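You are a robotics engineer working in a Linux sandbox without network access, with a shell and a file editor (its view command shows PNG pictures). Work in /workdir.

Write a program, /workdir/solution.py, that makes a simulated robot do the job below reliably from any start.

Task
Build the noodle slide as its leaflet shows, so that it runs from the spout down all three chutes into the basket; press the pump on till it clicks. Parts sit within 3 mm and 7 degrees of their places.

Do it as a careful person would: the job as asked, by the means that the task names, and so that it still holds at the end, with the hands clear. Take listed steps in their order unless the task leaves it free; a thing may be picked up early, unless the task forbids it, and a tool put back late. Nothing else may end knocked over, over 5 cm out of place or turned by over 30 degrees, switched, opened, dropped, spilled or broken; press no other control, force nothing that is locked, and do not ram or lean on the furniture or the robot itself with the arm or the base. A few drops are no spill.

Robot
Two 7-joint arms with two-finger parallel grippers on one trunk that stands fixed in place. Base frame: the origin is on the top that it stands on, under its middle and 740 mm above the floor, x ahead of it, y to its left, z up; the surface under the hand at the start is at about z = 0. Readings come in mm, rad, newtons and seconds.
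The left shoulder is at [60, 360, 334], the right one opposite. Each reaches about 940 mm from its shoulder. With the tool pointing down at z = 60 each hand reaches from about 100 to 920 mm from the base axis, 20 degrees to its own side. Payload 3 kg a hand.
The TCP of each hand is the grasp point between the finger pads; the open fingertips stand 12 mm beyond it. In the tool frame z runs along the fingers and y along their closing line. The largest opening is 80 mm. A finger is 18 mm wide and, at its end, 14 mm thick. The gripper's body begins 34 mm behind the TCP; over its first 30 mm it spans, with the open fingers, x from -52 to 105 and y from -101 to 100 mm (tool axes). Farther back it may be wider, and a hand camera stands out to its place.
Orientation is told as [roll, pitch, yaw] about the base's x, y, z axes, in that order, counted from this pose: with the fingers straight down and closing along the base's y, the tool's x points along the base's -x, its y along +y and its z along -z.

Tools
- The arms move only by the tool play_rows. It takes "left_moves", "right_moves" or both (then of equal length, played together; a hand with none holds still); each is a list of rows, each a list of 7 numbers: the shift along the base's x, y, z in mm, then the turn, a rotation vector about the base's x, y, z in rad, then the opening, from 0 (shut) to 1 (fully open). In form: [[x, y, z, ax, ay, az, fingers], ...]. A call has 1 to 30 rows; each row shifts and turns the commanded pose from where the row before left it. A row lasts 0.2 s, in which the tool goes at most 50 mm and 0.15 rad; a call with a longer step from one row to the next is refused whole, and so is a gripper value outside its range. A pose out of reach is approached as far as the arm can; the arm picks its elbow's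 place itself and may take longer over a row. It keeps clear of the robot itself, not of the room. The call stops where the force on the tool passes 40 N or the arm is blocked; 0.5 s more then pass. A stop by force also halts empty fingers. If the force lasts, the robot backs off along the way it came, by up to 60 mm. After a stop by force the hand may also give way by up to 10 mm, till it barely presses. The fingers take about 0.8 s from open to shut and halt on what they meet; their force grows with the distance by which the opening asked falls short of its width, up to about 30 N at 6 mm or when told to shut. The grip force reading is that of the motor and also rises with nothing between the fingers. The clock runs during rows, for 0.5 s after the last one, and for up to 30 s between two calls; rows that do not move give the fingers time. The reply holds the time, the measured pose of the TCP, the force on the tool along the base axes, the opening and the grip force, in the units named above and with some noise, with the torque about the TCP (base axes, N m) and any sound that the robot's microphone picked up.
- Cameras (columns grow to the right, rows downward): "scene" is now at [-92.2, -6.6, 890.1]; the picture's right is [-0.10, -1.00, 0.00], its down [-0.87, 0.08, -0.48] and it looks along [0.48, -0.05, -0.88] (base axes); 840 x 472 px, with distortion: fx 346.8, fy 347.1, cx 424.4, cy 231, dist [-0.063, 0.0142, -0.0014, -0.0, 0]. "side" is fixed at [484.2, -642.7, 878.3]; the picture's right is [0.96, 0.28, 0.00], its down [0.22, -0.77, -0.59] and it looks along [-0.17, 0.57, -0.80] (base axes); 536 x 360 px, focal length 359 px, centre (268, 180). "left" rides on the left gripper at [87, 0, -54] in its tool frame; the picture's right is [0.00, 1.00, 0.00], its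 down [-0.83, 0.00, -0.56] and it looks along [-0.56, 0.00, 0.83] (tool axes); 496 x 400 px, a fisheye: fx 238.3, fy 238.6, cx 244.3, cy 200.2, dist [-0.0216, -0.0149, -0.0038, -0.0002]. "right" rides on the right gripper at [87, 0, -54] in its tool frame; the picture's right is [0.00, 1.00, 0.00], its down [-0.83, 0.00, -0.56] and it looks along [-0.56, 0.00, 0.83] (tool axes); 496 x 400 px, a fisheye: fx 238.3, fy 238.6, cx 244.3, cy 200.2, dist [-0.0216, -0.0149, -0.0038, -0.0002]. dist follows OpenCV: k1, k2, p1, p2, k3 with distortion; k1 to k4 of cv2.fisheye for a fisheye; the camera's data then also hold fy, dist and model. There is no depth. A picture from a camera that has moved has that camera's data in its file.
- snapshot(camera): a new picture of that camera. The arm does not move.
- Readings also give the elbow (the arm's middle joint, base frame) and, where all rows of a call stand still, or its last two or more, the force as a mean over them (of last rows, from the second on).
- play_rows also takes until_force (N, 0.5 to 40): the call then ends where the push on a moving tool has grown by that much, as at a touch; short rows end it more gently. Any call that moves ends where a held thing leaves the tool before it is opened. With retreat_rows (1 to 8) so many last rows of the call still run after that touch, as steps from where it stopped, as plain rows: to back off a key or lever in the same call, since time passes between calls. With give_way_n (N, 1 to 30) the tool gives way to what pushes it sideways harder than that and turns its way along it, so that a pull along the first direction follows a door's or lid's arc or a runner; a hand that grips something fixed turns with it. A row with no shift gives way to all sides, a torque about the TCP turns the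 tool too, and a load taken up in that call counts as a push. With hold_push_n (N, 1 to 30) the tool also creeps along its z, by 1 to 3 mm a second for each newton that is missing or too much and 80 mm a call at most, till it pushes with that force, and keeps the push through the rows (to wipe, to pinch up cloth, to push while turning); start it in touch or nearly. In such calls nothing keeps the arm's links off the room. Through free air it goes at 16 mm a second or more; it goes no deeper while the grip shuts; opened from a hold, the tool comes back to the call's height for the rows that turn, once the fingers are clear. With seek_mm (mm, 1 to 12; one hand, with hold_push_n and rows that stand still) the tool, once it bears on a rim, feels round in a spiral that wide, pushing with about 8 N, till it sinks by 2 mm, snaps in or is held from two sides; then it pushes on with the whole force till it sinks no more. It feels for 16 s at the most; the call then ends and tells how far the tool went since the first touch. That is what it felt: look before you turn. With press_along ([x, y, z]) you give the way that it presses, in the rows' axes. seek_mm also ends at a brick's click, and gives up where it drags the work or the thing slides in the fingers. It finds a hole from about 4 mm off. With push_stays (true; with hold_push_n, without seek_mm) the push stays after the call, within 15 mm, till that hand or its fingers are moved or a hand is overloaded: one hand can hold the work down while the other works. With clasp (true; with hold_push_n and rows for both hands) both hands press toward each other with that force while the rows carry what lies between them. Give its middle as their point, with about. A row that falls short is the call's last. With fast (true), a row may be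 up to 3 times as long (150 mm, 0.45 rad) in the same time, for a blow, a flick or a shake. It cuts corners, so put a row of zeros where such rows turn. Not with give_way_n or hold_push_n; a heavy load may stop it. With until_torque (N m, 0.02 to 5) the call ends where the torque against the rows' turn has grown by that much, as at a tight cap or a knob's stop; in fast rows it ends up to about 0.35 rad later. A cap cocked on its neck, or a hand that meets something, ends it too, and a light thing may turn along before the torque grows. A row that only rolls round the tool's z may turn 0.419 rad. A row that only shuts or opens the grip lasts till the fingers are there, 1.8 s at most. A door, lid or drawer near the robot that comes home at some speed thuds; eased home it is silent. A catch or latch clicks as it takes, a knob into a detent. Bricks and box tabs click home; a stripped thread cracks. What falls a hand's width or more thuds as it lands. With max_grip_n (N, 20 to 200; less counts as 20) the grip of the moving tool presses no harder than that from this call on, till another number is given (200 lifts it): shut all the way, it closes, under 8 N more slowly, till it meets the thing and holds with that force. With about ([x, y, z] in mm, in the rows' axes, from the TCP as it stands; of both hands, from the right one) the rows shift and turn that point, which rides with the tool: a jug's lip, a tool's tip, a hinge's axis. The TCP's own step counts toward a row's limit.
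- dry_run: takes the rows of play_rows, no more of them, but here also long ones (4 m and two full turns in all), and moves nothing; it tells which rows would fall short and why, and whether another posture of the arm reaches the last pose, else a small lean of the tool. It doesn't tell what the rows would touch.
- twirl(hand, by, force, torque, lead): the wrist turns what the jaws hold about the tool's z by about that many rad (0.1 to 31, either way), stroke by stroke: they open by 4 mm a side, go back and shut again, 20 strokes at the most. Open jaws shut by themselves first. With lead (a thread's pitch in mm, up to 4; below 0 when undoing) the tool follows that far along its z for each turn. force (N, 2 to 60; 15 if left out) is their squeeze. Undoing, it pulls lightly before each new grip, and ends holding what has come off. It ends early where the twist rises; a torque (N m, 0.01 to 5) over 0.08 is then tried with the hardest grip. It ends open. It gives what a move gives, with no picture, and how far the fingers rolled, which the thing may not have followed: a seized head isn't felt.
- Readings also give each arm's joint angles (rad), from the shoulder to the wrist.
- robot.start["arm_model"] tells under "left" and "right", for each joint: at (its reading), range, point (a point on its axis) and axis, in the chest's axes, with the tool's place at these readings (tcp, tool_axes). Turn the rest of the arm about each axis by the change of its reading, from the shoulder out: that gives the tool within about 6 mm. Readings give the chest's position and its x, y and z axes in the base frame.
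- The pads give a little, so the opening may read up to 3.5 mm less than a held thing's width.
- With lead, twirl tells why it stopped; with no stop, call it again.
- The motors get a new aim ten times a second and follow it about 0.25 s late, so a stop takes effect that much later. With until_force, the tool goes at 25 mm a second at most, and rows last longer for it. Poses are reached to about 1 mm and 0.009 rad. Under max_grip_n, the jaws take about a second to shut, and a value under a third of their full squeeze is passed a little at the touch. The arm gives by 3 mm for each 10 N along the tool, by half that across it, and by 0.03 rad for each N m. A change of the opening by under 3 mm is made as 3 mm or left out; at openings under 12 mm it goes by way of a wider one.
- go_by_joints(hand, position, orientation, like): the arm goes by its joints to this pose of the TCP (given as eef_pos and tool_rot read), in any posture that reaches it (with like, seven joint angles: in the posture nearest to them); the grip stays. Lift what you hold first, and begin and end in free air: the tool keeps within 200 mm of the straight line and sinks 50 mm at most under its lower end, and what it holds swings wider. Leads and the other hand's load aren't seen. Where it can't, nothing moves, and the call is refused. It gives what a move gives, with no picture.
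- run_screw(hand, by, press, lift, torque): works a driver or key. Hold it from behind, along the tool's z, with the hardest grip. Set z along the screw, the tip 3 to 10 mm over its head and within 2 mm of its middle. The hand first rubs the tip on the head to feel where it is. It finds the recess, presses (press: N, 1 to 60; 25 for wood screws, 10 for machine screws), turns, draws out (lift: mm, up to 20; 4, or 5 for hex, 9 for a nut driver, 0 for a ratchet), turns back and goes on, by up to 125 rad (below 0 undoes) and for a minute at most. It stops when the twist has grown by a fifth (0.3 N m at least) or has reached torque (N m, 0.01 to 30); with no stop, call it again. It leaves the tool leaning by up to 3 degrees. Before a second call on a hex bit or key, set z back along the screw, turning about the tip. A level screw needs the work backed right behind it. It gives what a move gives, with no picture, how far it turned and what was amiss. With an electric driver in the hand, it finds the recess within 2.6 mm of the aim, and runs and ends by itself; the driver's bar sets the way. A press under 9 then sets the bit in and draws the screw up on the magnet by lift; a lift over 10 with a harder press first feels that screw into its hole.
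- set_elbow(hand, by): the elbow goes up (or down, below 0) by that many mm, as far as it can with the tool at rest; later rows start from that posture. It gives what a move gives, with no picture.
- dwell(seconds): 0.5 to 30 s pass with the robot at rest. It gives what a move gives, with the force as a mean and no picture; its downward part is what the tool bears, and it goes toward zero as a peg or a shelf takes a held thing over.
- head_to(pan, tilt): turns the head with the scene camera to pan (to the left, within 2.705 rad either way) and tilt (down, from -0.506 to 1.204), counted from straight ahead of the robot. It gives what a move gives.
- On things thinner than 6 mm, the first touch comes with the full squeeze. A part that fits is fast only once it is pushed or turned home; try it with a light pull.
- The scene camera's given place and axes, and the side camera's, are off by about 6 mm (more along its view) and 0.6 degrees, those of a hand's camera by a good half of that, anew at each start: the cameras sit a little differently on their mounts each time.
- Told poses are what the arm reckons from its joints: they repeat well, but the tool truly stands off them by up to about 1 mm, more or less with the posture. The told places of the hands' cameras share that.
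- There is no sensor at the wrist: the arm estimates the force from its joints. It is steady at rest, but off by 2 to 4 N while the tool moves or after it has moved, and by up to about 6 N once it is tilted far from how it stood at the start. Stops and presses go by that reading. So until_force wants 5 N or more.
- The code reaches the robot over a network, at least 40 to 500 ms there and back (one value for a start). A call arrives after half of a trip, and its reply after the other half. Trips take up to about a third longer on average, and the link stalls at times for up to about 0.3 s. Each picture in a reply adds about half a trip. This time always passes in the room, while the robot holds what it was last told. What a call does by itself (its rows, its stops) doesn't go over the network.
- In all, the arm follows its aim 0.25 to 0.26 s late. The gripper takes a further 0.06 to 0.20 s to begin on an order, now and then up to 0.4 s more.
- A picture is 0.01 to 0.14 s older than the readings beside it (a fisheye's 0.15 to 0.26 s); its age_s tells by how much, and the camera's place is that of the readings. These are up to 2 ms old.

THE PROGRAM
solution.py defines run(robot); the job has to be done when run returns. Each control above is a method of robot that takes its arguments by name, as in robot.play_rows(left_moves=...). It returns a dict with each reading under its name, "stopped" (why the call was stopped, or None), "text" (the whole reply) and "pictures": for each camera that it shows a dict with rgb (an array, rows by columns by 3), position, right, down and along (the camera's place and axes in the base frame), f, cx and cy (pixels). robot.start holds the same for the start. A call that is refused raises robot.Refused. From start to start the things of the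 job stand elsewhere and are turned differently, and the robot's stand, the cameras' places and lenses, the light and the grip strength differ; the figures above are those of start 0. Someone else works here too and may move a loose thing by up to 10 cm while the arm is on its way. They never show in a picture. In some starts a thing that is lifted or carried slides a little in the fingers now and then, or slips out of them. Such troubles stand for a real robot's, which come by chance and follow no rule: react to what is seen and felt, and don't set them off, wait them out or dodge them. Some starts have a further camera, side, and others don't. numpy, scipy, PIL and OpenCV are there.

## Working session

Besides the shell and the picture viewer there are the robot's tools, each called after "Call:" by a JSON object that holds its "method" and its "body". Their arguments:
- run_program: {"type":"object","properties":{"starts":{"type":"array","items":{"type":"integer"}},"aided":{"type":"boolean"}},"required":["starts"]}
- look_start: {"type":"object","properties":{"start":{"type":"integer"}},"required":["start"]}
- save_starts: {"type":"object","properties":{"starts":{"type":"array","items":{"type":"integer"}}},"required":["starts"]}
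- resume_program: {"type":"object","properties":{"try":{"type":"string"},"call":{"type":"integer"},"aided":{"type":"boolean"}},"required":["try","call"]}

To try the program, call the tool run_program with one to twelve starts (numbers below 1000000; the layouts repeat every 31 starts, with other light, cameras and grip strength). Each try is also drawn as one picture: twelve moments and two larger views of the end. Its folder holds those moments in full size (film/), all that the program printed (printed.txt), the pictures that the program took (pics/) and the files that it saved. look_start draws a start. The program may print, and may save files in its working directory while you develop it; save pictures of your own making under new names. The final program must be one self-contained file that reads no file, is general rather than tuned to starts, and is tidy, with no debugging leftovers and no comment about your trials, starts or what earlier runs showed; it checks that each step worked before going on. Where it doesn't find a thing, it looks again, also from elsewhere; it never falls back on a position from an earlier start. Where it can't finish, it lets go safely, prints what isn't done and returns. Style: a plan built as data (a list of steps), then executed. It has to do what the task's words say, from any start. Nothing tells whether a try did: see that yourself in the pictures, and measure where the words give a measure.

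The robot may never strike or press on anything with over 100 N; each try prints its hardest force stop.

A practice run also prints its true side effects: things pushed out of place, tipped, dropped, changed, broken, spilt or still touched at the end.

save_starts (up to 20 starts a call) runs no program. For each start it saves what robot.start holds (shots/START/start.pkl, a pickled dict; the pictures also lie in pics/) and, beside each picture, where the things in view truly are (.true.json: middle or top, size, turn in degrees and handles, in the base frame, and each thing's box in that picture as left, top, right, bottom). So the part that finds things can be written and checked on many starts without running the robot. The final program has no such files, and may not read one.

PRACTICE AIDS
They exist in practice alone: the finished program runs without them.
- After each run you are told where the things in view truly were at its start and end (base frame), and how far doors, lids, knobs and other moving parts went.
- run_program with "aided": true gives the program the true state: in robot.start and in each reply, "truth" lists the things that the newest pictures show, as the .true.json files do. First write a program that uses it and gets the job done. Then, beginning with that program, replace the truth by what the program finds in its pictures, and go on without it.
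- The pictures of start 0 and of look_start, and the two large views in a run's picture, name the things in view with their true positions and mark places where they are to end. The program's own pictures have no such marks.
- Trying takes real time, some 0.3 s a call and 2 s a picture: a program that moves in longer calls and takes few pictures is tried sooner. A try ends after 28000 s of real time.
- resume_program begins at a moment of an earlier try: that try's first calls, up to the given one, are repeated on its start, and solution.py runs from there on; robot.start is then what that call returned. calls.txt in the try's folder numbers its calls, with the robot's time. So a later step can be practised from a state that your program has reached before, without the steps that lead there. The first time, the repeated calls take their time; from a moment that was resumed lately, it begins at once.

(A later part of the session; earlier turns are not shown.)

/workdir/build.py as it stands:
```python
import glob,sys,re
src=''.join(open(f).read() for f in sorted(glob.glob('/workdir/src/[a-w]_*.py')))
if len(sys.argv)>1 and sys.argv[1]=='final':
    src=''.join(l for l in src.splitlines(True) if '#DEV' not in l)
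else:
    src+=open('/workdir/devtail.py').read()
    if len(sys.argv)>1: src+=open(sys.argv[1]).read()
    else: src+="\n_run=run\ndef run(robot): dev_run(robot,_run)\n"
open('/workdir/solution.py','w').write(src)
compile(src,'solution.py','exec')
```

Call:
{"method": "run_program", "body": {"starts": [200,201,202,203,204,205,206,207]}}

```text
start 200: the program ran to its end; ended at 1242 s after 539 calls; force stops 0; side effects: none; picture: runs/033_start200/film.png
truly, at the start (base frame, mm): noodle slide basin middle [350.0, 95.0, 25.0], turned -88.0 degrees; bamboo joint middle [354.0, -173.0, 36.0], turned 142.0 degrees; bamboo chute middle [312.0, 343.0, 32.0], turned -93.0 degrees; bamboo joint middle [292.0, -319.0, 36.0], turned -139.0 degrees; bamboo joint middle [193.0, -302.0, 36.0], turned -147.0 degrees; bamboo chute middle [384.0, 540.0, 30.0], turned -92.0 degrees; bamboo joint middle [497.0, -274.0, 36.0], turned -31.0 degrees; bamboo joint middle [358.0, -66.0, 27.0], turned 40.0 degrees; bamboo joint middle [368.0, -245.0, 36.0], turned -138.0 degrees; bamboo chute middle [455.0, 366.0, 32.0], turned -90.0 degrees; noodle basket middle [449.0, -149.0, 33.0], turned -91.0 degrees; spring onion dish middle [272.0, -132.0, 25.0], turned 39.0 degrees; riser pipe middle [457.0, -319.0, 85.0], turned -91.0 degrees; water spout middle [453.0, 500.0, 26.0], turned 136.0 degrees; water pump middle [252.0, -239.0, 28.0], turned 103.0 degrees; noodle slide leaflet middle [658.0, 135.0, 133.0], turned -88.0 degrees
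truly, at the end (base frame, mm): noodle slide basin middle [351.0, 95.0, 25.0], turned -88.0 degrees; bamboo joint middle [282.0, 55.0, 64.0], turned -178.0 degrees; bamboo chute middle [282.0, 55.0, 102.0], turned 93.0 degrees; bamboo joint middle [421.0, 94.0, 64.0], turned -88.0 degrees; bamboo joint middle [421.0, 94.0, 106.0], turned -88.0 degrees; bamboo chute middle [421.0, 96.0, 186.0], turned -87.0 degrees; bamboo joint middle [371.0, 6.0, 106.0], turned 2.0 degrees; bamboo joint middle [421.0, 95.0, 148.0], turned 2.0 degrees; bamboo joint middle [371.0, 5.0, 64.0], turned 92.0 degrees; bamboo chute middle [371.0, 6.0, 144.0], turned -178.0 degrees; noodle basket middle [287.0, 169.0, 29.0], turned -82.0 degrees; spring onion dish middle [358.0, 125.0, 53.0], turned 93.0 degrees; riser pipe middle [417.0, 205.0, 158.0], turned 0.0 degrees; water spout middle [417.0, 187.0, 239.0], turned -90.0 degrees; water pump middle [417.0, 205.0, 66.0], turned 92.0 degrees
fit pump (black post): the pump is not where it was
fit chute (first green post): the chute has slipped out of the fingers
fit chute (first green post): the chute has slipped out of the fingers
fit joint (third green post): the right hand ended 541 mm and 135 degrees short (None)
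fit chute (third green post): the chute has slipped out of the fingers
The slide is built.

start 201: the program ran to its end; ended at 1269 s after 499 calls; force stops 0; side effects: none; picture: runs/033_start201/film.png
truly, at the start (base frame, mm): noodle slide basin middle [376.0, -31.0, 25.0], turned -4.0 degrees; bamboo joint middle [165.0, -240.0, 15.0], turned 86.0 degrees; bamboo chute middle [213.0, 186.0, 32.0], turned 10.0 degrees; bamboo joint middle [404.0, -431.0, 36.0], turned -30.0 degrees; bamboo joint middle [241.0, -263.0, 36.0], turned 99.0 degrees; bamboo chute middle [369.0, 364.0, 32.0], turned -76.0 degrees; bamboo joint middle [398.0, -316.0, 36.0], turned 107.0 degrees; bamboo joint middle [503.0, -186.0, 36.0], turned 50.0 degrees; bamboo joint middle [260.0, -327.0, 36.0], turned -147.0 degrees; bamboo chute middle [522.0, 330.0, 24.0], turned -99.0 degrees; noodle basket middle [400.0, -234.0, 33.0], turned -91.0 degrees; spring onion dish middle [214.0, -480.0, 19.0], turned 63.0 degrees; riser pipe middle [465.0, -405.0, 85.0], turned -90.0 degrees; water spout middle [257.0, 406.0, 26.0], turned -27.0 degrees; water pump middle [313.0, -420.0, 28.0], turned 145.0 degrees; noodle slide leaflet middle [650.0, -24.0, 133.0], turned -93.0 degrees
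truly, at the end (base frame, mm): noodle slide basin middle [376.0, -31.0, 25.0], turned -4.0 degrees; bamboo joint middle [165.0, -240.0, 15.0], turned 86.0 degrees; bamboo chute middle [213.0, 186.0, 32.0], turned 10.0 degrees; bamboo joint middle [404.0, -431.0, 36.0], turned -30.0 degrees; bamboo joint middle [241.0, -263.0, 36.0], turned 99.0 degrees; bamboo chute middle [342.0, 359.0, 25.0], turned -55.0 degrees; bamboo joint middle [398.0, -316.0, 36.0], turned 107.0 degrees; bamboo joint middle [503.0, -186.0, 36.0], turned 50.0 degrees; bamboo joint middle [260.0, -327.0, 36.0], turned -147.0 degrees; bamboo chute middle [540.0, 356.0, 27.0], turned -25.0 degrees; noodle basket middle [400.0, -234.0, 33.0], turned -91.0 degrees; spring onion dish middle [609.0, 269.0, 17.0], turned 33.0 degrees; riser pipe middle [465.0, -405.0, 85.0], turned -90.0 degrees; water spout middle [261.0, 402.0, 24.0], turned -31.0 degrees; water pump middle [313.0, -420.0, 28.0], turned 145.0 degrees
fit dish (red post): the dish is not where it was
fit dish (red post): the fingers did not get hold of the dish
fit dish (red post): the fingers did not get hold of the dish
fit dish (red post): the fingers did not get hold of the dish
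fit dish (red post): the fingers did not get hold of the dish
fit dish (red post): the dish is not where it was
fit dish (red post): the dish is not where it was
fit dish (red post): the dish is not where it was
fit dish (red post): the dish has slid in the fingers
fit dish (red post): the chute is not where it was
fit dish (red post): the dish is not where it was
fit dish (red post): the basin is not where it was
fit dish (red post): the left hand ended 214 mm and 37 degrees short (stopped in row 15 (left hand): the held thing left the tool; the commanded pose is now the measured one)
Not done: fit dish (red post), fit basket (ring), fit pump (black post), press pump (black post), fit joint (first green post), fit chute (first green post), fit joint (second green post), fit joint (second green post), fit chute (second green post), fit joint (third green post), fit joint (third green post), fit joint (third green post), fit chute (third green post), fit riser (black post), fit spout (black post), inspect

start 202: the program ran to its end; ended at 1211 s after 509 calls; force stops 0; side effects: none; picture: runs/033_start202/film.png
truly, at the start (base frame, mm): noodle slide basin middle [390.0, -4.0, 25.0], turned -87.0 degrees; bamboo joint middle [362.0, -186.0, 36.0], turned 117.0 degrees; bamboo chute middle [272.0, 399.0, 25.0], turned 27.0 degrees; bamboo joint middle [381.0, -271.0, 36.0], turned -1.0 degrees; bamboo joint middle [216.0, -395.0, 36.0], turned 5.0 degrees; bamboo chute middle [224.0, 222.0, 32.0], turned -27.0 degrees; bamboo joint middle [306.0, -362.0, 36.0], turned -54.0 degrees; bamboo joint middle [292.0, -282.0, 36.0], turned 54.0 degrees; bamboo joint middle [248.0, -207.0, 36.0], turned 140.0 degrees; bamboo chute middle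 [502.0, 385.0, 32.0], turned -98.0 degrees; noodle basket middle [506.0, -290.0, 33.0], turned -140.0 degrees; spring onion dish middle [395.0, -330.0, 25.0], turned -90.0 degrees; riser pipe middle [465.0, -405.0, 85.0], turned -90.0 degrees; water spout middle [460.0, 234.0, 26.0], turned 45.0 degrees; water pump middle [296.0, -429.0, 28.0], turned 141.0 degrees; noodle slide leaflet middle [632.0, 5.0, 133.0], turned -90.0 degrees
truly, at the end (base frame, mm): noodle slide basin middle [390.0, -4.0, 25.0], turned -87.0 degrees; bamboo joint middle [412.0, -93.0, 64.0], turned -177.0 degrees; bamboo chute middle [459.0, -2.0, 186.0], turned -88.0 degrees; bamboo joint middle [412.0, -93.0, 106.0], turned 3.0 degrees; bamboo joint middle [460.0, -2.0, 148.0], turned 92.0 degrees; bamboo chute middle [323.0, -46.0, 102.0], turned 92.0 degrees; bamboo joint middle [460.0, -3.0, 106.0], turned 3.0 degrees; bamboo joint middle [460.0, -3.0, 64.0], turned 93.0 degrees; bamboo joint middle [323.0, -45.0, 64.0], turned -177.0 degrees; bamboo chute middle [413.0, -93.0, 144.0], turned -176.0 degrees; noodle basket middle [325.0, 68.0, 29.0], turned -111.0 degrees; spring onion dish middle [397.0, 26.0, 53.0], turned 4.0 degrees; riser pipe middle [454.0, 107.0, 158.0], turned -87.0 degrees; water spout middle [455.0, 89.0, 239.0], turned -87.0 degrees; water pump middle [454.0, 107.0, 66.0], turned -87.0 degrees
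fit pump (black post): the pump is not where it was
fit joint (first green post): the joint is not where it was
fit joint (second green post): the joint is not where it was
fit joint (second green post): the joint is not where it was
fit joint (second green post): the joint is not where it was
fit joint (third green post): the joint is not where it was
fit joint (third green post): the joint is not where it was
fit riser (black post): the riser is not where it was
The slide is built.

start 203: the program ran to its end; ended at 1038 s after 455 calls; force stops 0; side effects: none; picture: runs/033_start203/film.png
truly, at the start (base frame, mm): noodle slide basin middle [317.0, 82.0, 25.0], turned 13.0 degrees; bamboo joint middle [284.0, -109.0, 36.0], turned -26.0 degrees; bamboo chute middle [217.0, 357.0, 32.0], turned 80.0 degrees; bamboo joint middle [372.0, -325.0, 36.0], turned -45.0 degrees; bamboo joint middle [247.0, -247.0, 36.0], turned 111.0 degrees; bamboo chute middle [327.0, 323.0, 32.0], turned 120.0 degrees; bamboo joint middle [159.0, -271.0, 15.0], turned -93.0 degrees; bamboo joint middle [494.0, -93.0, 36.0], turned 57.0 degrees; bamboo joint middle [158.0, -123.0, 15.0], turned -86.0 degrees; bamboo chute middle [504.0, 440.0, 32.0], turned 68.0 degrees; noodle basket middle [399.0, -139.0, 33.0], turned -86.0 degrees; spring onion dish middle [500.0, -220.0, 25.0], turned 167.0 degrees; riser pipe middle [459.0, -304.0, 85.0], turned -91.0 degrees; water spout middle [505.0, 304.0, 26.0], turned -106.0 degrees; water pump middle [328.0, -230.0, 28.0], turned 62.0 degrees; noodle slide leaflet middle [658.0, 88.0, 133.0], turned -89.0 degrees
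truly, at the end (base frame, mm): noodle slide basin middle [317.0, 82.0, 25.0], turned 13.0 degrees; bamboo joint middle [370.0, 22.0, 64.0], turned 13.0 degrees; bamboo chute middle [303.0, 151.0, 186.0], turned 12.0 degrees; bamboo joint middle [303.0, 151.0, 64.0], turned -77.0 degrees; bamboo joint middle [400.0, 119.0, 106.0], turned -167.0 degrees; bamboo chute middle [371.0, 22.0, 102.0], turned -167.0 degrees; bamboo joint middle [303.0, 151.0, 148.0], turned 12.0 degrees; bamboo joint middle [400.0, 120.0, 64.0], turned 13.0 degrees; bamboo joint middle [303.0, 151.0, 106.0], turned -77.0 degrees; bamboo chute middle [400.0, 120.0, 144.0], turned -78.0 degrees; noodle basket middle [258.0, 4.0, 29.0], turned -97.0 degrees; spring onion dish middle [286.0, 83.0, 53.0], turned -76.0 degrees; riser pipe middle [196.0, 126.0, 158.0], turned -76.0 degrees; water spout middle [213.0, 130.0, 239.0], turned 14.0 degrees; water pump middle [196.0, 126.0, 66.0], turned 103.0 degrees
fit pump (black post): the pump is not where it was
fit riser (black post): the riser is not where it was
fit riser (black post): the riser is not in the fingers as it should be
The slide is built.

start 204: the program ran to its end; ended at 994 s after 469 calls; force stops 0; side effects: none; picture: runs/033_start204/film.png
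truly, at the start (base frame, mm): noodle slide basin middle [387.0, 282.0, 25.0], turned -88.0 degrees; bamboo joint middle [160.0, 71.0, 15.0], turned -91.0 degrees; bamboo chute middle [227.0, 611.0, 32.0], turned -178.0 degrees; bamboo joint middle [349.0, 30.0, 36.0], turned 167.0 degrees; bamboo joint middle [504.0, -181.0, 15.0], turned -179.0 degrees; bamboo chute middle [231.0, 513.0, 32.0], turned -154.0 degrees; bamboo joint middle [227.0, -13.0, 36.0], turned 110.0 degrees; bamboo joint middle [324.0, -138.0, 36.0], turned -17.0 degrees; bamboo joint middle [402.0, -95.0, 36.0], turned -179.0 degrees; bamboo chute middle [510.0, 661.0, 32.0], turned -83.0 degrees; noodle basket middle [317.0, -46.0, 33.0], turned 7.0 degrees; spring onion dish middle [459.0, -25.0, 25.0], turned -101.0 degrees; riser pipe middle [465.0, -105.0, 85.0], turned -90.0 degrees; water spout middle [400.0, 722.0, 26.0], turned 25.0 degrees; water pump middle [228.0, -132.0, 28.0], turned 115.0 degrees; chute board middle [362.0, 603.0, 11.0], turned -92.0 degrees
truly, at the end (base frame, mm): noodle slide basin middle [388.0, 282.0, 25.0], turned -88.0 degrees; bamboo joint middle [457.0, 281.0, 106.0], turned 92.0 degrees; bamboo chute middle [409.0, 192.0, 144.0], turned -179.0 degrees; bamboo joint middle [319.0, 243.0, 64.0], turned -178.0 degrees; bamboo joint middle [457.0, 281.0, 148.0], turned -178.0 degrees; bamboo chute middle [318.0, 242.0, 102.0], turned 92.0 degrees; bamboo joint middle [408.0, 193.0, 64.0], turned 91.0 degrees; bamboo joint middle [457.0, 282.0, 64.0], turned 2.0 degrees; bamboo joint middle [408.0, 192.0, 106.0], turned -179.0 degrees; bamboo chute middle [457.0, 282.0, 186.0], turned -88.0 degrees; noodle basket middle [323.0, 355.0, 29.0],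 turned -96.0 degrees; spring onion dish middle [395.0, 312.0, 53.0], turned 2.0 degrees; riser pipe middle [454.0, 392.0, 158.0], turned 0.0 degrees; water spout middle [454.0, 374.0, 239.0], turned -89.0 degrees; water pump middle [454.0, 392.0, 66.0], turned 92.0 degrees
fit pump (black post): the pump is not where it was
The slide is built.

start 205: the program ran to its end; ended at 1251 s after 489 calls; force stops 0; side effects: none; picture: runs/033_start205/film.png
truly, at the start (base frame, mm): noodle slide basin middle [329.0, 259.0, 25.0], turned 175.0 degrees; bamboo joint middle [179.0, -168.0, 15.0], turned -46.0 degrees; bamboo chute middle [183.0, 526.0, 32.0], turned -155.0 degrees; bamboo joint middle [170.0, -21.0, 15.0], turned -89.0 degrees; bamboo joint middle [153.0, 43.0, 15.0], turned 84.0 degrees; bamboo chute middle [323.0, 563.0, 32.0], turned -88.0 degrees; bamboo joint middle [283.0, 84.0, 36.0], turned 103.0 degrees; bamboo joint middle [299.0, -57.0, 36.0], turned -174.0 degrees; bamboo joint middle [372.0, 9.0, 36.0], turned 21.0 degrees; bamboo chute middle [432.0, 508.0, 32.0], turned -74.0 degrees; noodle basket middle [455.0, 65.0, 33.0], turned -90.0 degrees; spring onion dish middle [452.0, -34.0, 25.0], turned -113.0 degrees; riser pipe middle [465.0, -105.0, 85.0], turned -90.0 degrees; water spout middle [460.0, 712.0, 26.0], turned 37.0 degrees; water pump middle [316.0, -137.0, 28.0], turned -57.0 degrees; noodle slide leaflet middle [649.0, 256.0, 133.0], turned -84.0 degrees
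truly, at the end (base frame, mm): noodle slide basin middle [329.0, 259.0, 25.0], turned 175.0 degrees; bamboo joint middle [321.0, 190.0, 148.0], turned -96.0 degrees; bamboo chute middle [322.0, 190.0, 186.0], turned 173.0 degrees; bamboo joint middle [321.0, 190.0, 106.0], turned -5.0 degrees; bamboo joint middle [321.0, 190.0, 64.0], turned -5.0 degrees; bamboo chute middle [238.0, 248.0, 144.0], turned 86.0 degrees; bamboo joint middle [297.0, 332.0, 64.0], turned 85.0 degrees; bamboo joint middle [238.0, 249.0, 106.0], turned 176.0 degrees; bamboo joint middle [238.0, 249.0, 64.0], turned 85.0 degrees; bamboo chute middle [296.0, 332.0, 102.0], turned -5.0 degrees; noodle basket middle [410.0, 315.0, 29.0], turned -168.0 degrees; spring onion dish middle [358.0, 249.0, 53.0], turned -4.0 degrees; riser pipe middle [431.0, 181.0, 158.0], turned -92.0 degrees; water spout middle [413.0, 181.0, 239.0], turned 178.0 degrees; water pump middle [431.0, 181.0, 66.0], turned -94.0 degrees
fit basket (ring): the basket is not where it was
fit pump (black post): the pump is not where it was
fit pump (black post): the pump has slipped out of the fingers
The slide is built.

start 206: the program ran to its end; ended at 872 s after 403 calls; force stops 0; side effects: none; picture: runs/033_start206/film.png
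truly, at the start (base frame, mm): noodle slide basin middle [312.0, 100.0, 25.0], turned 12.0 degrees; bamboo joint middle [279.0, -65.0, 28.0], turned 79.0 degrees; bamboo chute middle [191.0, 486.0, 32.0], turned 150.0 degrees; bamboo joint middle [326.0, -177.0, 36.0], turned -81.0 degrees; bamboo joint middle [202.0, -313.0, 36.0], turned 85.0 degrees; bamboo chute middle [339.0, 400.0, 32.0], turned -95.0 degrees; bamboo joint middle [217.0, -146.0, 36.0], turned 142.0 degrees; bamboo joint middle [466.0, -227.0, 36.0], turned -162.0 degrees; bamboo joint middle [294.0, -320.0, 36.0], turned 179.0 degrees; bamboo chute middle [488.0, 470.0, 32.0], turned -8.0 degrees; noodle basket middle [455.0, -135.0, 33.0], turned -90.0 degrees; spring onion dish middle [301.0, -258.0, 25.0], turned -175.0 degrees; riser pipe middle [465.0, -305.0, 85.0], turned -90.0 degrees; water spout middle [352.0, 527.0, 26.0], turned -169.0 degrees; water pump middle [372.0, -80.0, 28.0], turned 75.0 degrees; noodle slide leaflet middle [656.0, 109.0, 133.0], turned -93.0 degrees
truly, at the end (base frame, mm): noodle slide basin middle [312.0, 100.0, 25.0], turned 11.0 degrees; bamboo joint middle [363.0, 39.0, 64.0], turned 101.0 degrees; bamboo chute middle [300.0, 169.0, 186.0], turned 10.0 degrees; bamboo joint middle [397.0, 135.0, 106.0], turned -77.0 degrees; bamboo joint middle [301.0, 169.0, 148.0], turned 10.0 degrees; bamboo chute middle [363.0, 39.0, 102.0], turned -169.0 degrees; bamboo joint middle [397.0, 135.0, 64.0], turned 102.0 degrees; bamboo joint middle [300.0, 169.0, 64.0], turned -79.0 degrees; bamboo joint middle [300.0, 169.0, 106.0], turned 10.0 degrees; bamboo chute middle [396.0, 135.0, 144.0], turned -77.0 degrees; noodle basket middle [250.0, 23.0,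 29.0], turned -35.0 degrees; spring onion dish middle [281.0, 102.0, 53.0], turned -78.0 degrees; riser pipe middle [192.0, 147.0, 158.0], turned 12.0 degrees; water spout middle [210.0, 151.0, 239.0], turned 12.0 degrees; water pump middle [192.0, 147.0, 66.0], turned -78.0 degrees
fit pump (black post): the pump is not where it was
The slide is built.

start 207: the program ran to its end; ended at 1182 s after 481 calls; force stops 0; side effects: none; picture: runs/033_start207/film.png
truly, at the start (base frame, mm): noodle slide basin middle [303.0, -14.0, 25.0], turned -93.0 degrees; bamboo joint middle [159.0, -277.0, 15.0], turned 87.0 degrees; bamboo chute middle [216.0, 377.0, 25.0], turned -130.0 degrees; bamboo joint middle [373.0, -405.0, 36.0], turned 40.0 degrees; bamboo joint middle [450.0, -312.0, 36.0], turned -70.0 degrees; bamboo chute middle [349.0, 263.0, 32.0], turned -91.0 degrees; bamboo joint middle [240.0, -435.0, 36.0], turned -158.0 degrees; bamboo joint middle [398.0, -197.0, 36.0], turned 32.0 degrees; bamboo joint middle [477.0, -139.0, 15.0], turned 11.0 degrees; bamboo chute middle [503.0, 271.0, 32.0], turned 9.0 degrees; noodle basket middle [313.0, -215.0, 33.0], turned 4.0 degrees; spring onion dish middle [548.0, -338.0, 19.0], turned -104.0 degrees; riser pipe middle [465.0, -405.0, 85.0], turned -90.0 degrees; water spout middle [268.0, 243.0, 26.0], turned 85.0 degrees; water pump middle [335.0, -329.0, 28.0], turned -36.0 degrees; noodle slide leaflet middle [638.0, 3.0, 133.0], turned -89.0 degrees
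truly, at the end (base frame, mm): noodle slide basin middle [303.0, -14.0, 25.0], turned -93.0 degrees; bamboo joint middle [374.0, -19.0, 148.0], turned 87.0 degrees; bamboo chute middle [374.0, -18.0, 186.0], turned -93.0 degrees; bamboo joint middle [316.0, -104.0, 106.0], turned 179.0 degrees; bamboo joint middle [316.0, -104.0, 64.0], turned -2.0 degrees; bamboo chute middle [231.0, -49.0, 102.0], turned 88.0 degrees; bamboo joint middle [373.0, -20.0, 64.0], turned -93.0 degrees; bamboo joint middle [231.0, -48.0, 64.0], turned 87.0 degrees; bamboo joint middle [373.0, -19.0, 106.0], turned -93.0 degrees; bamboo chute middle [316.0, -104.0, 144.0], turned 179.0 degrees; noodle basket middle [246.0, 65.0, 29.0], turned -16.0 degrees; spring onion dish middle [313.0, 16.0, 53.0], turned -4.0 degrees; riser pipe middle [379.0, 90.0, 158.0], turned -3.0 degrees; water spout middle [378.0, 73.0, 239.0], turned -93.0 degrees; water pump middle [379.0, 90.0, 66.0], turned 177.0 degrees
fit pump (black post): the pump is not where it was
fit pump (black post): the left hand finds no clear way to the right one
fit chute (third green post): the right hand finds no clear way to the left one
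fit chute (third green post): the right hand finds no clear way to the left one
fit spout (black post): the spout does not go onto its peg
The slide is built.
```

View /workdir/runs/033_start201/film.png

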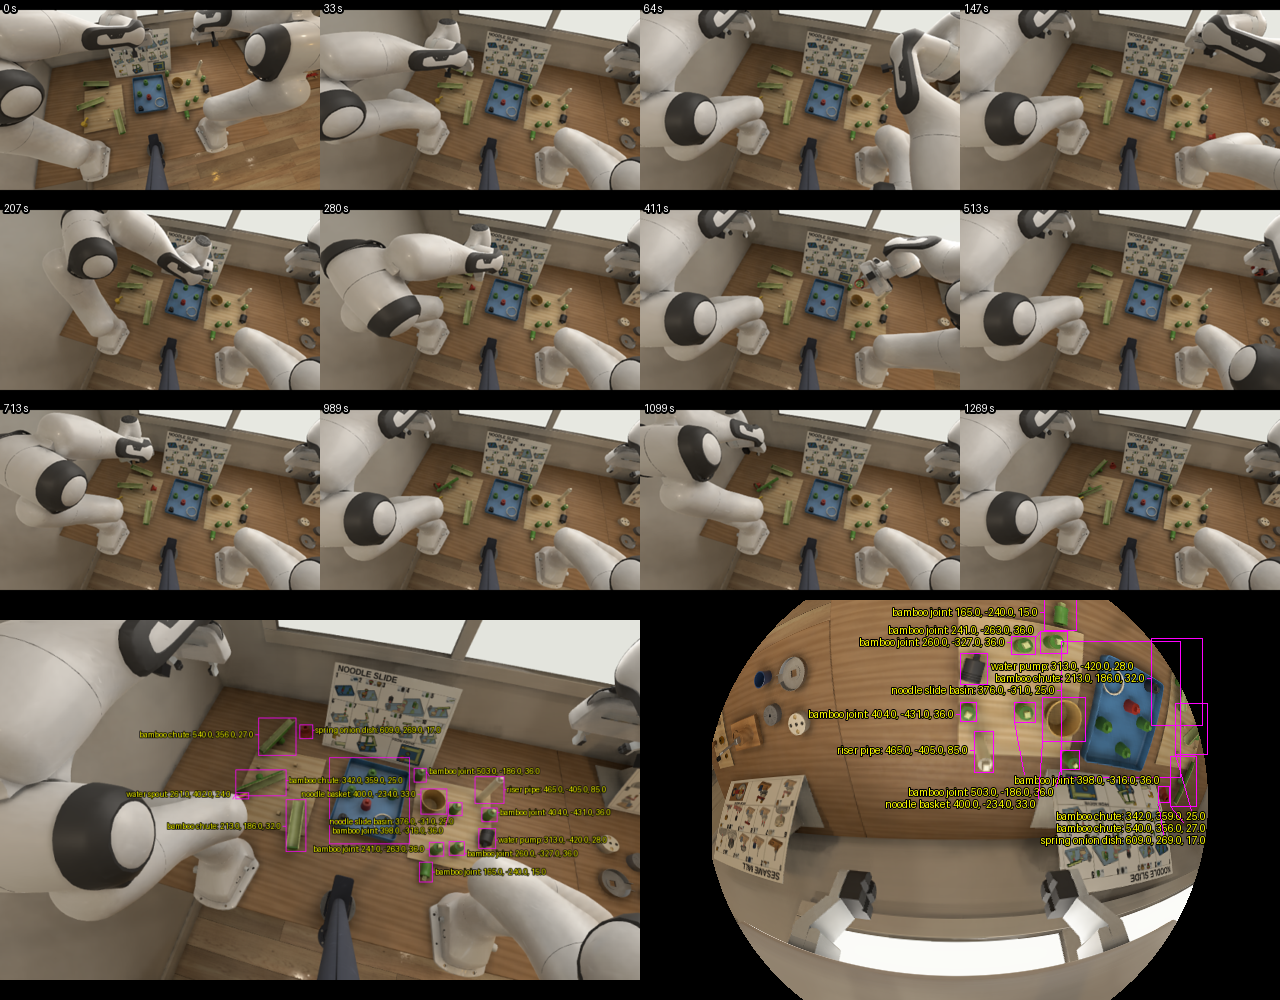

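```bash
cd /workdir; ls runs/033_start201 | head; ls runs/033_start201/pics | wc -l; sed -n 1,12p runs/033_start201/calls.txt | cut -c1-200; cat src/b_tkinds.py
```

```text
calls.txt
film
film.png
pics
printed.txt
solution.py
282
1 1.2 s play_rows
2 3.3 s go_by_joints
3 4.7 s play_rows
4 6.2 s go_by_joints
5 7.6 s head_to
6 7.7 s snapshot
7 14.2 s go_by_joints
8 16.4 s play_rows
9 16.5 s snapshot
10 20.1 s play_rows
11 20.1 s snapshot
12 23.0 s play_rows


@dataclass(eq=False)
class Grip:
    """A way to take a part: the pads' middle on the origin of the pose, closing along its y."""
    pose: np.ndarray
    width: float
    pitches: tuple          # degrees by which the hand may lean about the closing line
    cost: float = 0.0
    all_round: bool = True  # it may be turned about the part's axis


@dataclass(eq=False)
class Kind:
    name: str
    colour: str             # what it is looked for by
    mesh: Mesh
    attitudes: tuple = ((0, 0),)    # (roll, pitch) in degrees, in which it can come to rest
    grips: tuple = ()
    rivals: tuple = ()      # moves of it that leave it looking much the same
    count: int = 1
    round_body: bool = False
    keyed: bool = False     # round, but for a square socket
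    top: float = 0.0        # height of the face under its peg
    band: float = 200.0     # it is looked for up to this height
    yaws: tuple = ()        # the ways it can face, if not all
    blind: tuple = ()       # directions from which it is seen end on, and does not show how it leans

    @property
    def hides_socket(self):
        """Whether only a look from below tells how it is turned."""
        return self.keyed and not self.top


POSTS = {"black post": ("dark", -108.0, 70.0), "red post": ("red", -30.0, 8.0),
         "first green post": ("green", 37.5, -70.0), "second green post": ("green", 90.0, 17.5),
         "third green post": ("green", 2.5, 70.0)}
POST_TOP, BASIN_FLOOR, BASIN_RIM, RING = 36.0, 4.0, (140.0, 115.0), (-76.0, -62.0)
CHUTE_AXIS = shift(0, 0, 42.3) @ turn(Y, 5)
TUMBLED = tuple((0, pitch) for pitch in (0, 23, 45, 65, 90, 112))
STEEP, SIDEWAYS = (0, 15, 30, 45), (60, 75, 90, 105, 120, 135, 150, 180)
AWKWARD = 5.0           # the cost of a grip that is for need only


def cylinder(radius, low, high, sides=24):
    return lathe([(0, low), (radius, low), (radius, high), (0, high)], sides)


def basin_mesh():
    sheets = [("blue", tray(123.65, 98.25, [(0, 0), (8, 0), (11, 34.3), (8.8, 34.3), (5.8, BASIN_FLOOR)]))]
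    for colour, x, y in POSTS.values():
        sheets += [(colour, cylinder(15.45, 0, POST_TOP) + [x, y, 0]), (colour, peg(POST_TOP) + [x, y, 0])]
    around = np.radians(np.arange(-90, 271, 30))
    tube = np.column_stack([32.2 + 2 * np.cos(around), 11.9 + 2 * np.sin(around)])
    return Mesh(*sheets, ("white", lathe(tube) + [*RING, 0]), spacing=3.5)


def leaflet_mesh():
    section = np.array([[0, -97, 5], [0, -95, 4], [0, 56, 265], [0, 54, 266], [0, -97, 5]], float)
    core = np.tile(section[:4].mean(axis=0), (5, 1))
    return Mesh(("white", np.stack([core - X * 210, section - X * 210, section + X * 210, core + X * 210])), spacing=7)


def chute_mesh():
    end_plate = lathe([(0, -87.5), (19.5, -87.5), (19.5, -85.5), (0, -85.5)], 12, (-90, 90))
    return Mesh(("green", apply(CHUTE_AXIS, trough(-87.5, 87.4, 20.0, 16.9))),
                ("green", apply(CHUTE_AXIS @ turn(Y, 90), end_plate)),
                ("green", cylinder(12.7, 0, 23)), spacing=3)


def spout_mesh():
    nozzle = lathe([(0, 12.7), (5.6, 12.7), (5.6, 28.5), (3, 32), (0, 32)], 12) + [42.3, 0, 0]
    return Mesh(("yellow", cylinder(13.6, 0, 35.7)), ("yellow", nozzle),
                ("yellow", apply(shift(0, 0, 28.2) @ turn(Y, 90), cylinder(5.5, 10, 42, 12))))


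def dish_mesh():
    bowl = lathe([(0, 0), (13.9, 0), (13.9, 15.1), (26.9, 34.3), (21, 28.9)])
    return Mesh(("red", bowl), ("any", lathe([(21, 28.9), (0, 28.9)])), ("any", socket()))


def basket_mesh():
    profile = [(0, 0), (28.9, 0), (38, 49.6), (41.1, 50.5), (38.1, 50.6), (26.9, 2.7), (0, 2.7)]
    return Mesh(("straw", lathe(profile, 32)), spacing=3)


def pad_mesh():
    """The back half of a finger's pad, in the tool frame with the hand shut."""
    outline = np.array([[1, 0, -1], [-1, 0, -1], [-1, 0, 1], [1, 0, 1], [1, 0, -1]]) * [9.8, 0, 7.07]
    return Mesh(("dark", np.stack([outline + 3 * Y, outline + 9.2 * Y, 0 * outline + 9.2 * Y]) + 1.33 * Z), spacing=1)


def pegged_kind(name, colour, peg_colour, radius, height, low_grip, **more):
    grips = [Grip(shift(0, 0, height - 8.5), 2 * radius, STEEP), Grip(shift(0, 0, low_grip), 2 * radius, SIDEWAYS),
             Grip(shift(0, 0, height - 10), 2 * radius, SIDEWAYS[:4], 3.0),
             *(Grip(shift(0, 0, z), 2 * radius, (45, *SIDEWAYS[:6]), AWKWARD) for z in (4, height / 2, height - 4))]
    if height + PEG_LENGTH < 65:
        grips.append(Grip(shift(0, 0, (height + PEG_LENGTH) / 2) @ turn(X, 90), height + PEG_LENGTH, (0,), AWKWARD))
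    mesh = Mesh((colour, cylinder(radius, 0, height)), (peg_colour, peg(height)), ("any", socket()))
    end_for_end = shift(0, 0, height) @ turn(X, 180)
    return Kind(name, colour, mesh, grips=grips, rivals=(end_for_end,), round_body=True, keyed=True, top=height, **more)


def chute_grips():
    """Across the trough, by the foot, or by one wall at an angle below its rim."""
    grips = [Grip(CHUTE_AXIS @ shift(x, 0, -1), 40.0, (0, 15, 30), abs(x) / 20, False) for x in range(-60, 61, 20)]
    grips.append(Grip(shift(0, 0, 6) @ turn(Z, 90), 25.6, SIDEWAYS, all_round=False))
    for x, side, angle in itertools.product((0, -25, 25, -50, 50), (0, 180), (20, 30)):
        inner, rim = 16.9 * np.cos(np.radians(angle)), 16.9 * np.sin(np.radians(angle))
        wall = shift(x, 0, 0) @ turn(Z, side) @ turn(X, -angle) @ shift(0, (20 + inner) / 2, 10 - rim)
        grips.append(Grip(CHUTE_AXIS @ wall, 20 - inner, (0, 15), AWKWARD + abs(x) / 20, False))
    return grips


PAD = Kind("pad", "dark", pad_mesh())
FOOT = Kind("foot of an arm", "white", Mesh(("white", cylinder(88, 0, 150)), spacing=4))
BASIN = Kind("basin", "blue", basin_mesh(), rivals=(turn(Z, 180),))
LEAFLET = Kind("leaflet", "white", leaflet_mesh(), band=50.0, yaws=tuple(range(-120, -59, 4)),
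               rivals=tuple(shift(x, 0, 0) for x in range(-190, 191, 20)))
JOINT = pegged_kind("joint", "green", "pale", 15.05, 42.0, 9.5, attitudes=TUMBLED, count=6)
PUMP = pegged_kind("pump", "dark", "dark", 20.0, 45.0, 11, attitudes=TUMBLED)
RISER = pegged_kind("riser", "white", "white", 12.0, 140.0, 80, attitudes=((0, 0), (0, 90)))
DISH = Kind("dish", "red", dish_mesh(), ((0, 0), (0, 30), (0, 69), (0, 180)), round_body=True, keyed=True,
            grips=(Grip(shift(0, 0, 33.5), 53.6, (0, 15, 30)),
                   Grip(shift(0, 0, 5.5), 27.8, (75, 90, 105, 120, 150, 180))))
BASKET = Kind("basket", "straw", basket_mesh(), ((0, 0), (0, 13), (0, 76), (0, 180)), round_body=True,
              grips=(Grip(shift(0, 36, 39) @ turn(X, -12.5), 5.0, STEEP), Grip(shift(0, 0, 9), 63.0, SIDEWAYS, 3.0)))
SPOUT = Kind("spout", "yellow", spout_mesh(),
             ((0, 0), (0, 22), (0, -22), (25, 0), (-25, 0), (90, 10), (-90, 10), (180, 0)), blind=(Z,),
             grips=(Grip(shift(0, 0, 26), 27.6, STEEP), Grip(shift(0, 0, 9), 27.6, SIDEWAYS),
                    Grip(shift(0, 0, 17.85) @ turn(X, 90), 35.7, (0,), AWKWARD),
                    *(Grip(shift(27, 0, 28.2) @ turn(X, roll), 11.0, STEEP[:3], AWKWARD, False)
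                      for roll in range(0, 360, 30))))
CHUTE = Kind("chute", "green", chute_mesh(),
             ((0, 0), (0, 12), (0, -14), (0, -24), (22, 0), (-22, 0), (80, 0), (-80, 0), (180, -5)),
             chute_grips(), (turn(Z, 180), CHUTE_AXIS @ turn(Z, 180) @ inv(CHUTE_AXIS)), count=3, blind=(X, -X))
PARTS = (BASKET, DISH, PUMP, SPOUT, CHUTE, JOINT, RISER)
```

```bash
cd /workdir && cat src/i_plan.py
```

```text
# ---------------------------------------------------------------------------
# Choosing grasps, hand-overs and ways
# ---------------------------------------------------------------------------

STAND_OFF = 70.0        # the hand looks at a part from this far before it takes it and after it has left it
LIFT = 55.0
HOVER = PEG_LENGTH + 24.0


@dataclass(eq=False)
class Grasp:
    tool: np.ndarray        # in the part's frame
    width: float
    opening: float          # of the fingers as they come and go
    cost: float = 0.0
    rough: bool = False     # the part may shift as the fingers shut

    @property
    def lean(self):
        return tilt_of(self.tool @ FINGERS_DOWN)

    def shows(self, kind):
        """Whether the hand's camera can tell how the part sits."""
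        eye = self.tool[:3, :3] @ unit(place_of(CAMERA_ON_TOOL))
        return all(eye @ direction < 0.925 for direction in kind.blind)


@dataclass
class Pick:
    hand: str
    grasp: Grasp
    q: np.ndarray           # at the stand-off
    lifted: Stance = None
    cost: float = 0.0


@dataclass
class HandOver:
    meeting: np.ndarray     # the part's pose
    giver_q: np.ndarray
    taker: Pick


@dataclass
class Delivery:
    seat: np.ndarray
    q: np.ndarray           # at the hover
    cost: float


@dataclass(frozen=True)
class Effort:
    """How far the planner goes to find a way."""
    lean: float                 # degrees by which the hand may lean as it sets the part down
    fine: bool = False          # more grasps, with less room to spare
    hand_over: bool = False
    rough: bool = False         # pinches, in place of the kind's own grasps


EFFORTS = tuple(Effort(lean, fine, hand_over) for lean, fine in ((55, False), (55, True), (100, True))
                for hand_over in (False, True))
ASIDE = (Effort(55), Effort(65, fine=True))             # for setting a part down on the way
ANYHOW = (*ASIDE, Effort(65, fine=True, rough=True))    # for getting it out of the way


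def grasps_of(kind, pose, fine):
    """The grasps of a part, with some closing level however it lies."""
    level = np.degrees(np.arctan2(pose[2, 1], pose[2, 0])) if tilt_of(pose) > 8 else 0.0
    stride, leeway, found = (0.5, 8.0, []) if fine else (1.0, 14.0, [])
    for grip in (grip for grip in kind.grips if fine or grip.cost < AWKWARD):
        bearings = level + np.arange(0, 360, 15 * stride) if grip.all_round else [0]
        pitches = np.interp(np.arange(0, len(grip.pitches) - 0.9, stride), range(len(grip.pitches)), grip.pitches)
        flips = (0,) if grip.all_round and np.allclose(grip.pose[:2, 2:], 0) else (0, 180)
        for pitch, flip in itertools.product(np.unique(wrap(np.append(pitches, -pitches))), flips):
            tool = grip.pose @ turn(Y, pitch) @ turn(Z, flip) @ FINGERS_DOWN @ shift(0, 0, -PAD_MIDDLE)
            found += [Grasp(turn(Z, b) @ tool, grip.width, grip.width + leeway, grip.cost) for b in bearings]
    return found


def pinches_of(kind, pose):
    """Rough grasps, wherever the part is narrow enough between two even sides."""
    skin, found = apply(pose, kind.mesh.skin), []
    for yaw, pitch, roll in itertools.product(range(0, 360, 12), (0, 15, -15, 30, -30, 45, -45, 57, -57), (0, 20, -20)):
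        axes = turn(Z, yaw) @ turn(Y, pitch) @ turn(X, roll) @ FINGERS_DOWN
        x, y, z = (skin @ axes[:3, :3]).T
        for middle in np.arange(x.min(), x.max(), max(6.0, np.ptp(x) / 12)):
            aside, fitting = np.abs(x - middle), []
            for depth in (9, 12, 15, 18, 21, 24):
                tip = z[aside < 9].min() + depth
                within, around = y[(aside < 8) & (z < tip - 1) & (z > tip - 19)], y[(aside < 12) & (z < tip + 3)]
                even = len(within) > 8 and np.ptp(within) > max(4, np.ptp(around) - 2)
                if even and np.ptp(around) < MAX_OPENING - 12:
                    tool = inv(pose) @ axes @ shift(middle, (around.min() + around.max()) / 2, tip - 12)
                    cost = np.linalg.norm(place_of(tool) - kind.mesh.middle) / 12 + 22 / depth
                    fitting.append(Grasp(tool, np.ptp(within), round(np.ptp(around)) + 10.0, cost, rough=True))
            fitting = [grasp for grasp in fitting if depth_in_floor(kind, pose, grasp) < 0.7]
            found += fitting[:1] + fitting[1:][-1:]
    return found


@functools.cache
def all_grasps(kind, fine):
    return [grasp for grasp in grasps_of(kind, np.eye(4), fine) if grasp.cost < AWKWARD]


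def kept_still(kind, grasp, before, after):
    """The grasp, turned back by as much as a round part is newly seen to be turned about its axis."""
    back = turn(Z, -yaw_of(inv(before) @ after) if kind.round_body else 0)
    return replace(grasp, tool=back @ grasp.tool)


def load_of(kind, grasp):
    return apply(inv(grasp.tool), kind.mesh.sparse_skin)


@functools.cache
def cloud_of(kind):
    return Cloud(kind.mesh.skin)


def fits_round(kind, grasp):
    """Whether the fingers can come down on the part and shut without meeting it elsewhere."""
    gap = cloud_of(kind).gap
    return (gap(grasp.tool, grasp.width + 4) > 0.3
            and all(gap(backed(grasp.tool, d), grasp.opening) > 1.5 for d in (0, 15, 30)))


def depth_in_floor(kind, pose, grasp):
    """By how much the open hand would be too low for what the part rests on."""
    ground = np.clip(apply(pose, kind.mesh.corners)[:, 2].min(), 0, FLOOR)
    heights = apply(pose @ grasp.tool, box_corners(hand_boxes(grasp.opening)))[:, 2]
    return max(0.0, ground + 2 - heights.min(), FLOOR + 2 - heights[:8 * len(PALM_BOXES)].min())


class Planner:
    """Finds how a part can get from a pose to one of some seats.

    With a goal, these are stops on the way there; for clearing, they are only places out of the way."""

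    def __init__(self, shop, part, pose, seats, goal=(), clearing=False):
        self.shop, self.part, self.kind, self.pose = shop, part, part.kind, pose
        self.seats, self.goal, self.clearing = seats, goal, clearing
        self.rooms = {hand: shop.room(hand, without=part, other=shop.resting(OTHER[hand])) for hand in SIDE}
        self.picks, self.seatings = functools.cache(self._picks), functools.cache(self._seatings)
        self.dead_ends = {}

    def leads_on(self, seat):
        if self.goal and id(seat) not in self.dead_ends:
            onward = Planner(self.shop, self.part, seat, self.goal)
            self.dead_ends[id(seat)] = not any(onward.best_pick(effort) for effort in EFFORTS[:2])
        return not self.dead_ends.get(id(seat))

    def has_failed(self, pose):
        return any(np.less(gap_between(pose, bad), within).all() for bad, within in self.shop.failed)

    def pick_by(self, hand, grasp, margin):
        """How a hand gets to a grasp of the part and lifts it, or None."""
        room, tool, opening = self.rooms[hand], self.pose @ grasp.tool, grasp.opening
        coming = [backed(tool, d) for d in (15, 30, 50, STAND_OFF)]
        going = [raised(tool, z) for z in (20, 40, LIFT)]
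        gap = room.hand_gap(tool, opening)
        if (gap < 2 or self.has_failed(tool) or not fits_round(self.kind, grasp)
                or any(room.hand_gap(t, opening) < 2 for t in coming + going)):
            return None
        load = load_of(self.kind, grasp)
        if min(room.load_gap(apply(t, load)) for t in going[1:]) < TIGHT:
            return None
        for strain, q in room.postures(tool, opening, margin=margin):
            before, after = room.arm.follow(q, coming), room.arm.follow(q, going)
            if before is not None and after is not None and room.link_gap(before, coming, opening) > 0:
                lifted = Stance(hand, going[-1], after[-1], grasp.width, load)
                across = max(0.0, -SIDE[hand] * tool[1, 3] - 180) / 30
                return Pick(hand, grasp, before[-1], lifted, grasp.cost + strain + across + max(0.0, 12 - gap) / 3)
        return None

    def _picks(self, hand, fine, rough):
        """Ways for a hand to take the part where it lies."""
        options = []
        for grasp in pinches_of(self.kind, self.pose) if rough else grasps_of(self.kind, self.pose, fine):
            tool = self.pose @ grasp.tool
            tilt, slant = tilt_of(tool @ FINGERS_DOWN), np.degrees(np.arcsin(min(1.0, abs(tool[2, 1]))))
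            short = depth_in_floor(self.kind, self.pose, grasp) / -tool[2, 2] if tilt < 62 else np.inf
            if short < 5:
                lean = grasp.lean if grasp.lean < 55 and not rough else 0
                cost = grasp.cost + tilt / 15 + slant / 20 + short / 3 + lean / 15
                options.append(replace(grasp, tool=backed(grasp.tool, short), cost=cost))
        picks = (self.pick_by(hand, grasp, 0 if fine else 10) for grasp in sorted(options, key=lambda g: g.cost))
        return list(itertools.islice(filter(None, picks), 150 if fine else 60))

    def standing_off(self, pick):
        return Stance(pick.hand, backed(self.pose @ pick.grasp.tool, STAND_OFF), pick.q, pick.grasp.opening)

    def can_get_to(self, pick):
        return self.rooms[pick.hand].ascent(self.standing_off(pick), HIGH) is not None

    def _seatings(self, hand, grasp, lean):
        """The seats at which this hand can set the part down and let go, leaning by so many degrees at most."""
        room, opening, found = self.rooms[hand], grasp.opening, []
        for seat in self.seats if self.goal or self.clearing or grasp.shows(self.kind) else ():
            tool = seat @ grasp.tool
            if tilt_of(tool @ FINGERS_DOWN) > lean:
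                continue
            going = [backed(tool, d) for d in (25, 50, STAND_OFF)]
            gap = min(room.hand_gap(t, opening) for t in (tool, raised(tool, 20), raised(tool, HOVER), *going))
            if gap < 3 or depth_in_floor(self.kind, seat, grasp) > 2:
                continue
            for strain, q in room.postures(tool, opening)[:1]:
                before, after = room.arm.follow(q, [raised(tool, HOVER)]), room.arm.follow(q, going)
                if before is not None and after is not None and room.link_gap(after, going, opening) > 0:
                    found.append(Delivery(seat, before[-1], strain + max(0.0, 14 - gap) / 3))
        return found

    def delivery(self, stance, grasp, effort):
        """How the holding hand gets the part to a seat, or None."""
        room = self.rooms[stance.hand]
        options = [replace(option, cost=option.cost + 0.25 * np.abs(option.q - stance.q).max())
                   for option in self.seatings(stance.hand, grasp, effort.lean)
                   if not self.dead_ends.get(id(option.seat))]
        for option in sorted(options, key=lambda option: option.cost)[:6]:
            tool = option.seat @ grasp.tool
            way = room.path(stance, raised(tool, HOVER), option.q)
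            can_leave = way and room.arm.follow(way[1].q, [tool, backed(tool, STAND_OFF)]) is not None
            if can_leave and self.leads_on(option.seat):
                return option
        return None

    def takers(self, giver, grasp, effort):
        """Grasps by which the other hand can take the part from this one, best first."""
        holding = Cloud(apply(grasp.tool, hand_skin(round(grasp.width))))
        opened = hand_skin(round(grasp.opening))
        leaving = Cloud(np.concatenate([apply(backed(grasp.tool, d), opened) for d in (0, 25)]))
        options, found = [], []
        for other in all_grasps(self.kind, effort.fine):
            apart = np.degrees(np.arccos(np.clip(other.tool[:3, 2] @ grasp.tool[:3, 2], -1, 1)))
            if apart > 65 and other.lean <= effort.lean - 8:
                options.append((other.cost + other.lean / 8 + max(0, 100 - apart) / 20, other))
        for cost, other in sorted(options, key=lambda entry: entry[0]):
            gap = leaving.gap(other.tool, other.width)
            for d in (0, 20, 45) if gap > 3 else ():
                gap = min(gap, holding.gap(backed(other.tool, d), other.opening))
            if gap > 3 and fits_round(self.kind, other) and (onward := self.seatings(OTHER[giver], other, effort.lean)):
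                found.append((cost + max(0.0, 10 - gap) / 2 + min(option.cost for option in onward), other))
            if len(found) == 8:
                break
        return [other for _, other in sorted(found, key=lambda entry: entry[0])]

    def meetings(self, giver, grasp, other):
        """Poses of the part at which both hands can hold it, best first, with both arms' angles."""
        arms, side = self.shop.rig.arms, SIDE[giver]
        ahead, back = grasp.tool[:3, 2], other.tool[:3, 2]
        middle = np.clip(self.shop.middle, -100, 100)
        ups = [-back, -back - ahead / 2, -back - ahead]
        if np.linalg.norm(back + ahead) < 0.5:
            ups = [sign * np.cross(grasp.tool[:3, 1], ahead) for sign in (1, -1)]
        places = [(x, middle + y * side, z) for x, y, z in itertools.product((300, 400), (-170, 0, 170), (230, 330))]
        places = [p for p in places if all(np.linalg.norm(p[:2] - arm.shoulder[:2]) > 290 for arm in arms.values())]
        poses = []
        for up, swing in itertools.product(ups, (0, -30, 30, -60, 60)):
            turned = turn(Z, swing - 90 * side) @ inv(frame(ahead - back, up, place_of(grasp.tool)))
            poses += [shift(place) @ turned for place in places]
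        poses = np.array(poses)
        costs, angles = poses[:, 2, 3] / 200, []
        for hand, tool in ((giver, grasp.tool), (OTHER[giver], other.tool)):
            q, reached = arms[hand].postures(poses @ tool, (0.0, -0.8, 0.8))
            strain = 12 * np.maximum(0, 0.45 - arms[hand].slack(q)) + 0.5 * np.abs(q[..., 2])
            strain[~reached] = np.inf
            costs = costs + strain.min(axis=1)
            angles.append(q[np.arange(len(q)), strain.argmin(axis=1)])
        return [(poses[k], angles[0][k], angles[1][k]) for k in np.argsort(costs)[:60] if costs[k] < 7]

    def roomy_meetings(self, stance, grasp, other):
        """Those meetings that are well clear of all else, and that the taker can get to."""
        giver, taker = stance.hand, OTHER[stance.hand]
        for meeting, giver_q, taker_q in self.meetings(giver, grasp, other):
            giving = replace(stance, tool=meeting @ grasp.tool, q=giver_q)
            taking = Stance(taker, meeting @ other.tool, taker_q, other.width, load_of(self.kind, other))
            clear = (self.rooms[each.hand].is_clear(each, [each.tool], FAR - 1) for each in (giving, taking))
            if self.has_failed(meeting) or not all(clear):
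                continue
            room = self.shop.room(taker, without=self.part, other=giving)
            coming = room.arm.follow(taker_q, [backed(taking.tool, d) for d in (35, STAND_OFF)])
            if coming is not None and room.link_gap(taker_q, [taking.tool], other.width) > 15:
                waiting = Stance(taker, backed(taking.tool, STAND_OFF), coming[-1], other.opening)
                if room.ascent(waiting, HIGH):
                    yield HandOver(meeting, giver_q, Pick(taker, other, coming[-1], taking))

    def hand_over(self, stance, grasp, effort):
        """How the holding hand passes the part on, so that it gets to a seat, or None."""
        room = self.rooms[stance.hand]
        for other in self.takers(stance.hand, grasp, effort)[:3]:
            for plan in itertools.islice(self.roomy_meetings(stance, grasp, other), 5):
                giving = plan.meeting @ grasp.tool
                way = room.path(stance, giving, plan.giver_q)
                if (way and room.arm.follow(way[1].q, [backed(giving, d) for d in (35, STAND_OFF)]) is not None
                        and self.delivery(plan.taker.lifted, other, effort)):
                    return plan
        return None

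    def onward(self, stance, grasp, efforts=EFFORTS):
        """What the holding hand is to do next: a delivery, a hand-over or None."""
        plans = ((self.hand_over if effort.hand_over else self.delivery)(stance, grasp, effort) for effort in efforts)
        return next(filter(None, plans), None)

    def best_pick(self, effort):
        """The best way to take the part that leads on to a seat, or None."""
        picks = [pick for hand in SIDE for pick in self.picks(hand, effort.fine, effort.rough)]
        picks.sort(key=lambda pick: pick.cost)
        if effort.rough:
            return next((pick for pick in picks[::len(picks) // 25 + 1]
                         if all(map(self.rooms[pick.hand].escape, (pick.lifted, self.standing_off(pick))))), None)
        if effort.hand_over:
            picks = itertools.islice(filter(self.can_get_to, picks), 30)
            return next((pick for pick in picks if self.hand_over(pick.lifted, pick.grasp, effort)), None)
        least, best = np.inf, None
        for pick in picks:
            found = pick.cost < least - 0.5 and self.delivery(pick.lifted, pick.grasp, effort)
            if found and pick.cost + found.cost < least and self.can_get_to(pick):
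                least, best = pick.cost + found.cost, pick
        return best
```

```bash
cd /workdir && cp solution.py tmp/final_033.py && cp -r src src_033 && python build.py && cat ov.sh tr.sh | head -30
```

```text
#!/bin/bash
# overview of a run's notes
grep -E "STEP|placed|lowered|TROUBLE" runs/$1/notes.txt | awk '/STEP/{printf "\n%s %s %s:",$1,$3,$4;next} /lowered/{printf " L(%s)",$5;next} /placed/{printf " P(%s,%s)",$5,$8;next} {printf " T@%s[%s %s %s %s]",$1,$4,$5,$6,$7}'; echo
#!/bin/bash
# context of troubles: tr.sh RUN pattern before after
grep -v "basin seen" runs/$1/notes.txt | grep -B${3:-5} -A${4:-2} "TROUBLE.*$2" | sed 's/stopped in row/row/; s/the force on the tool changed by as much as was asked.*/touch/' | cut -c1-150
```

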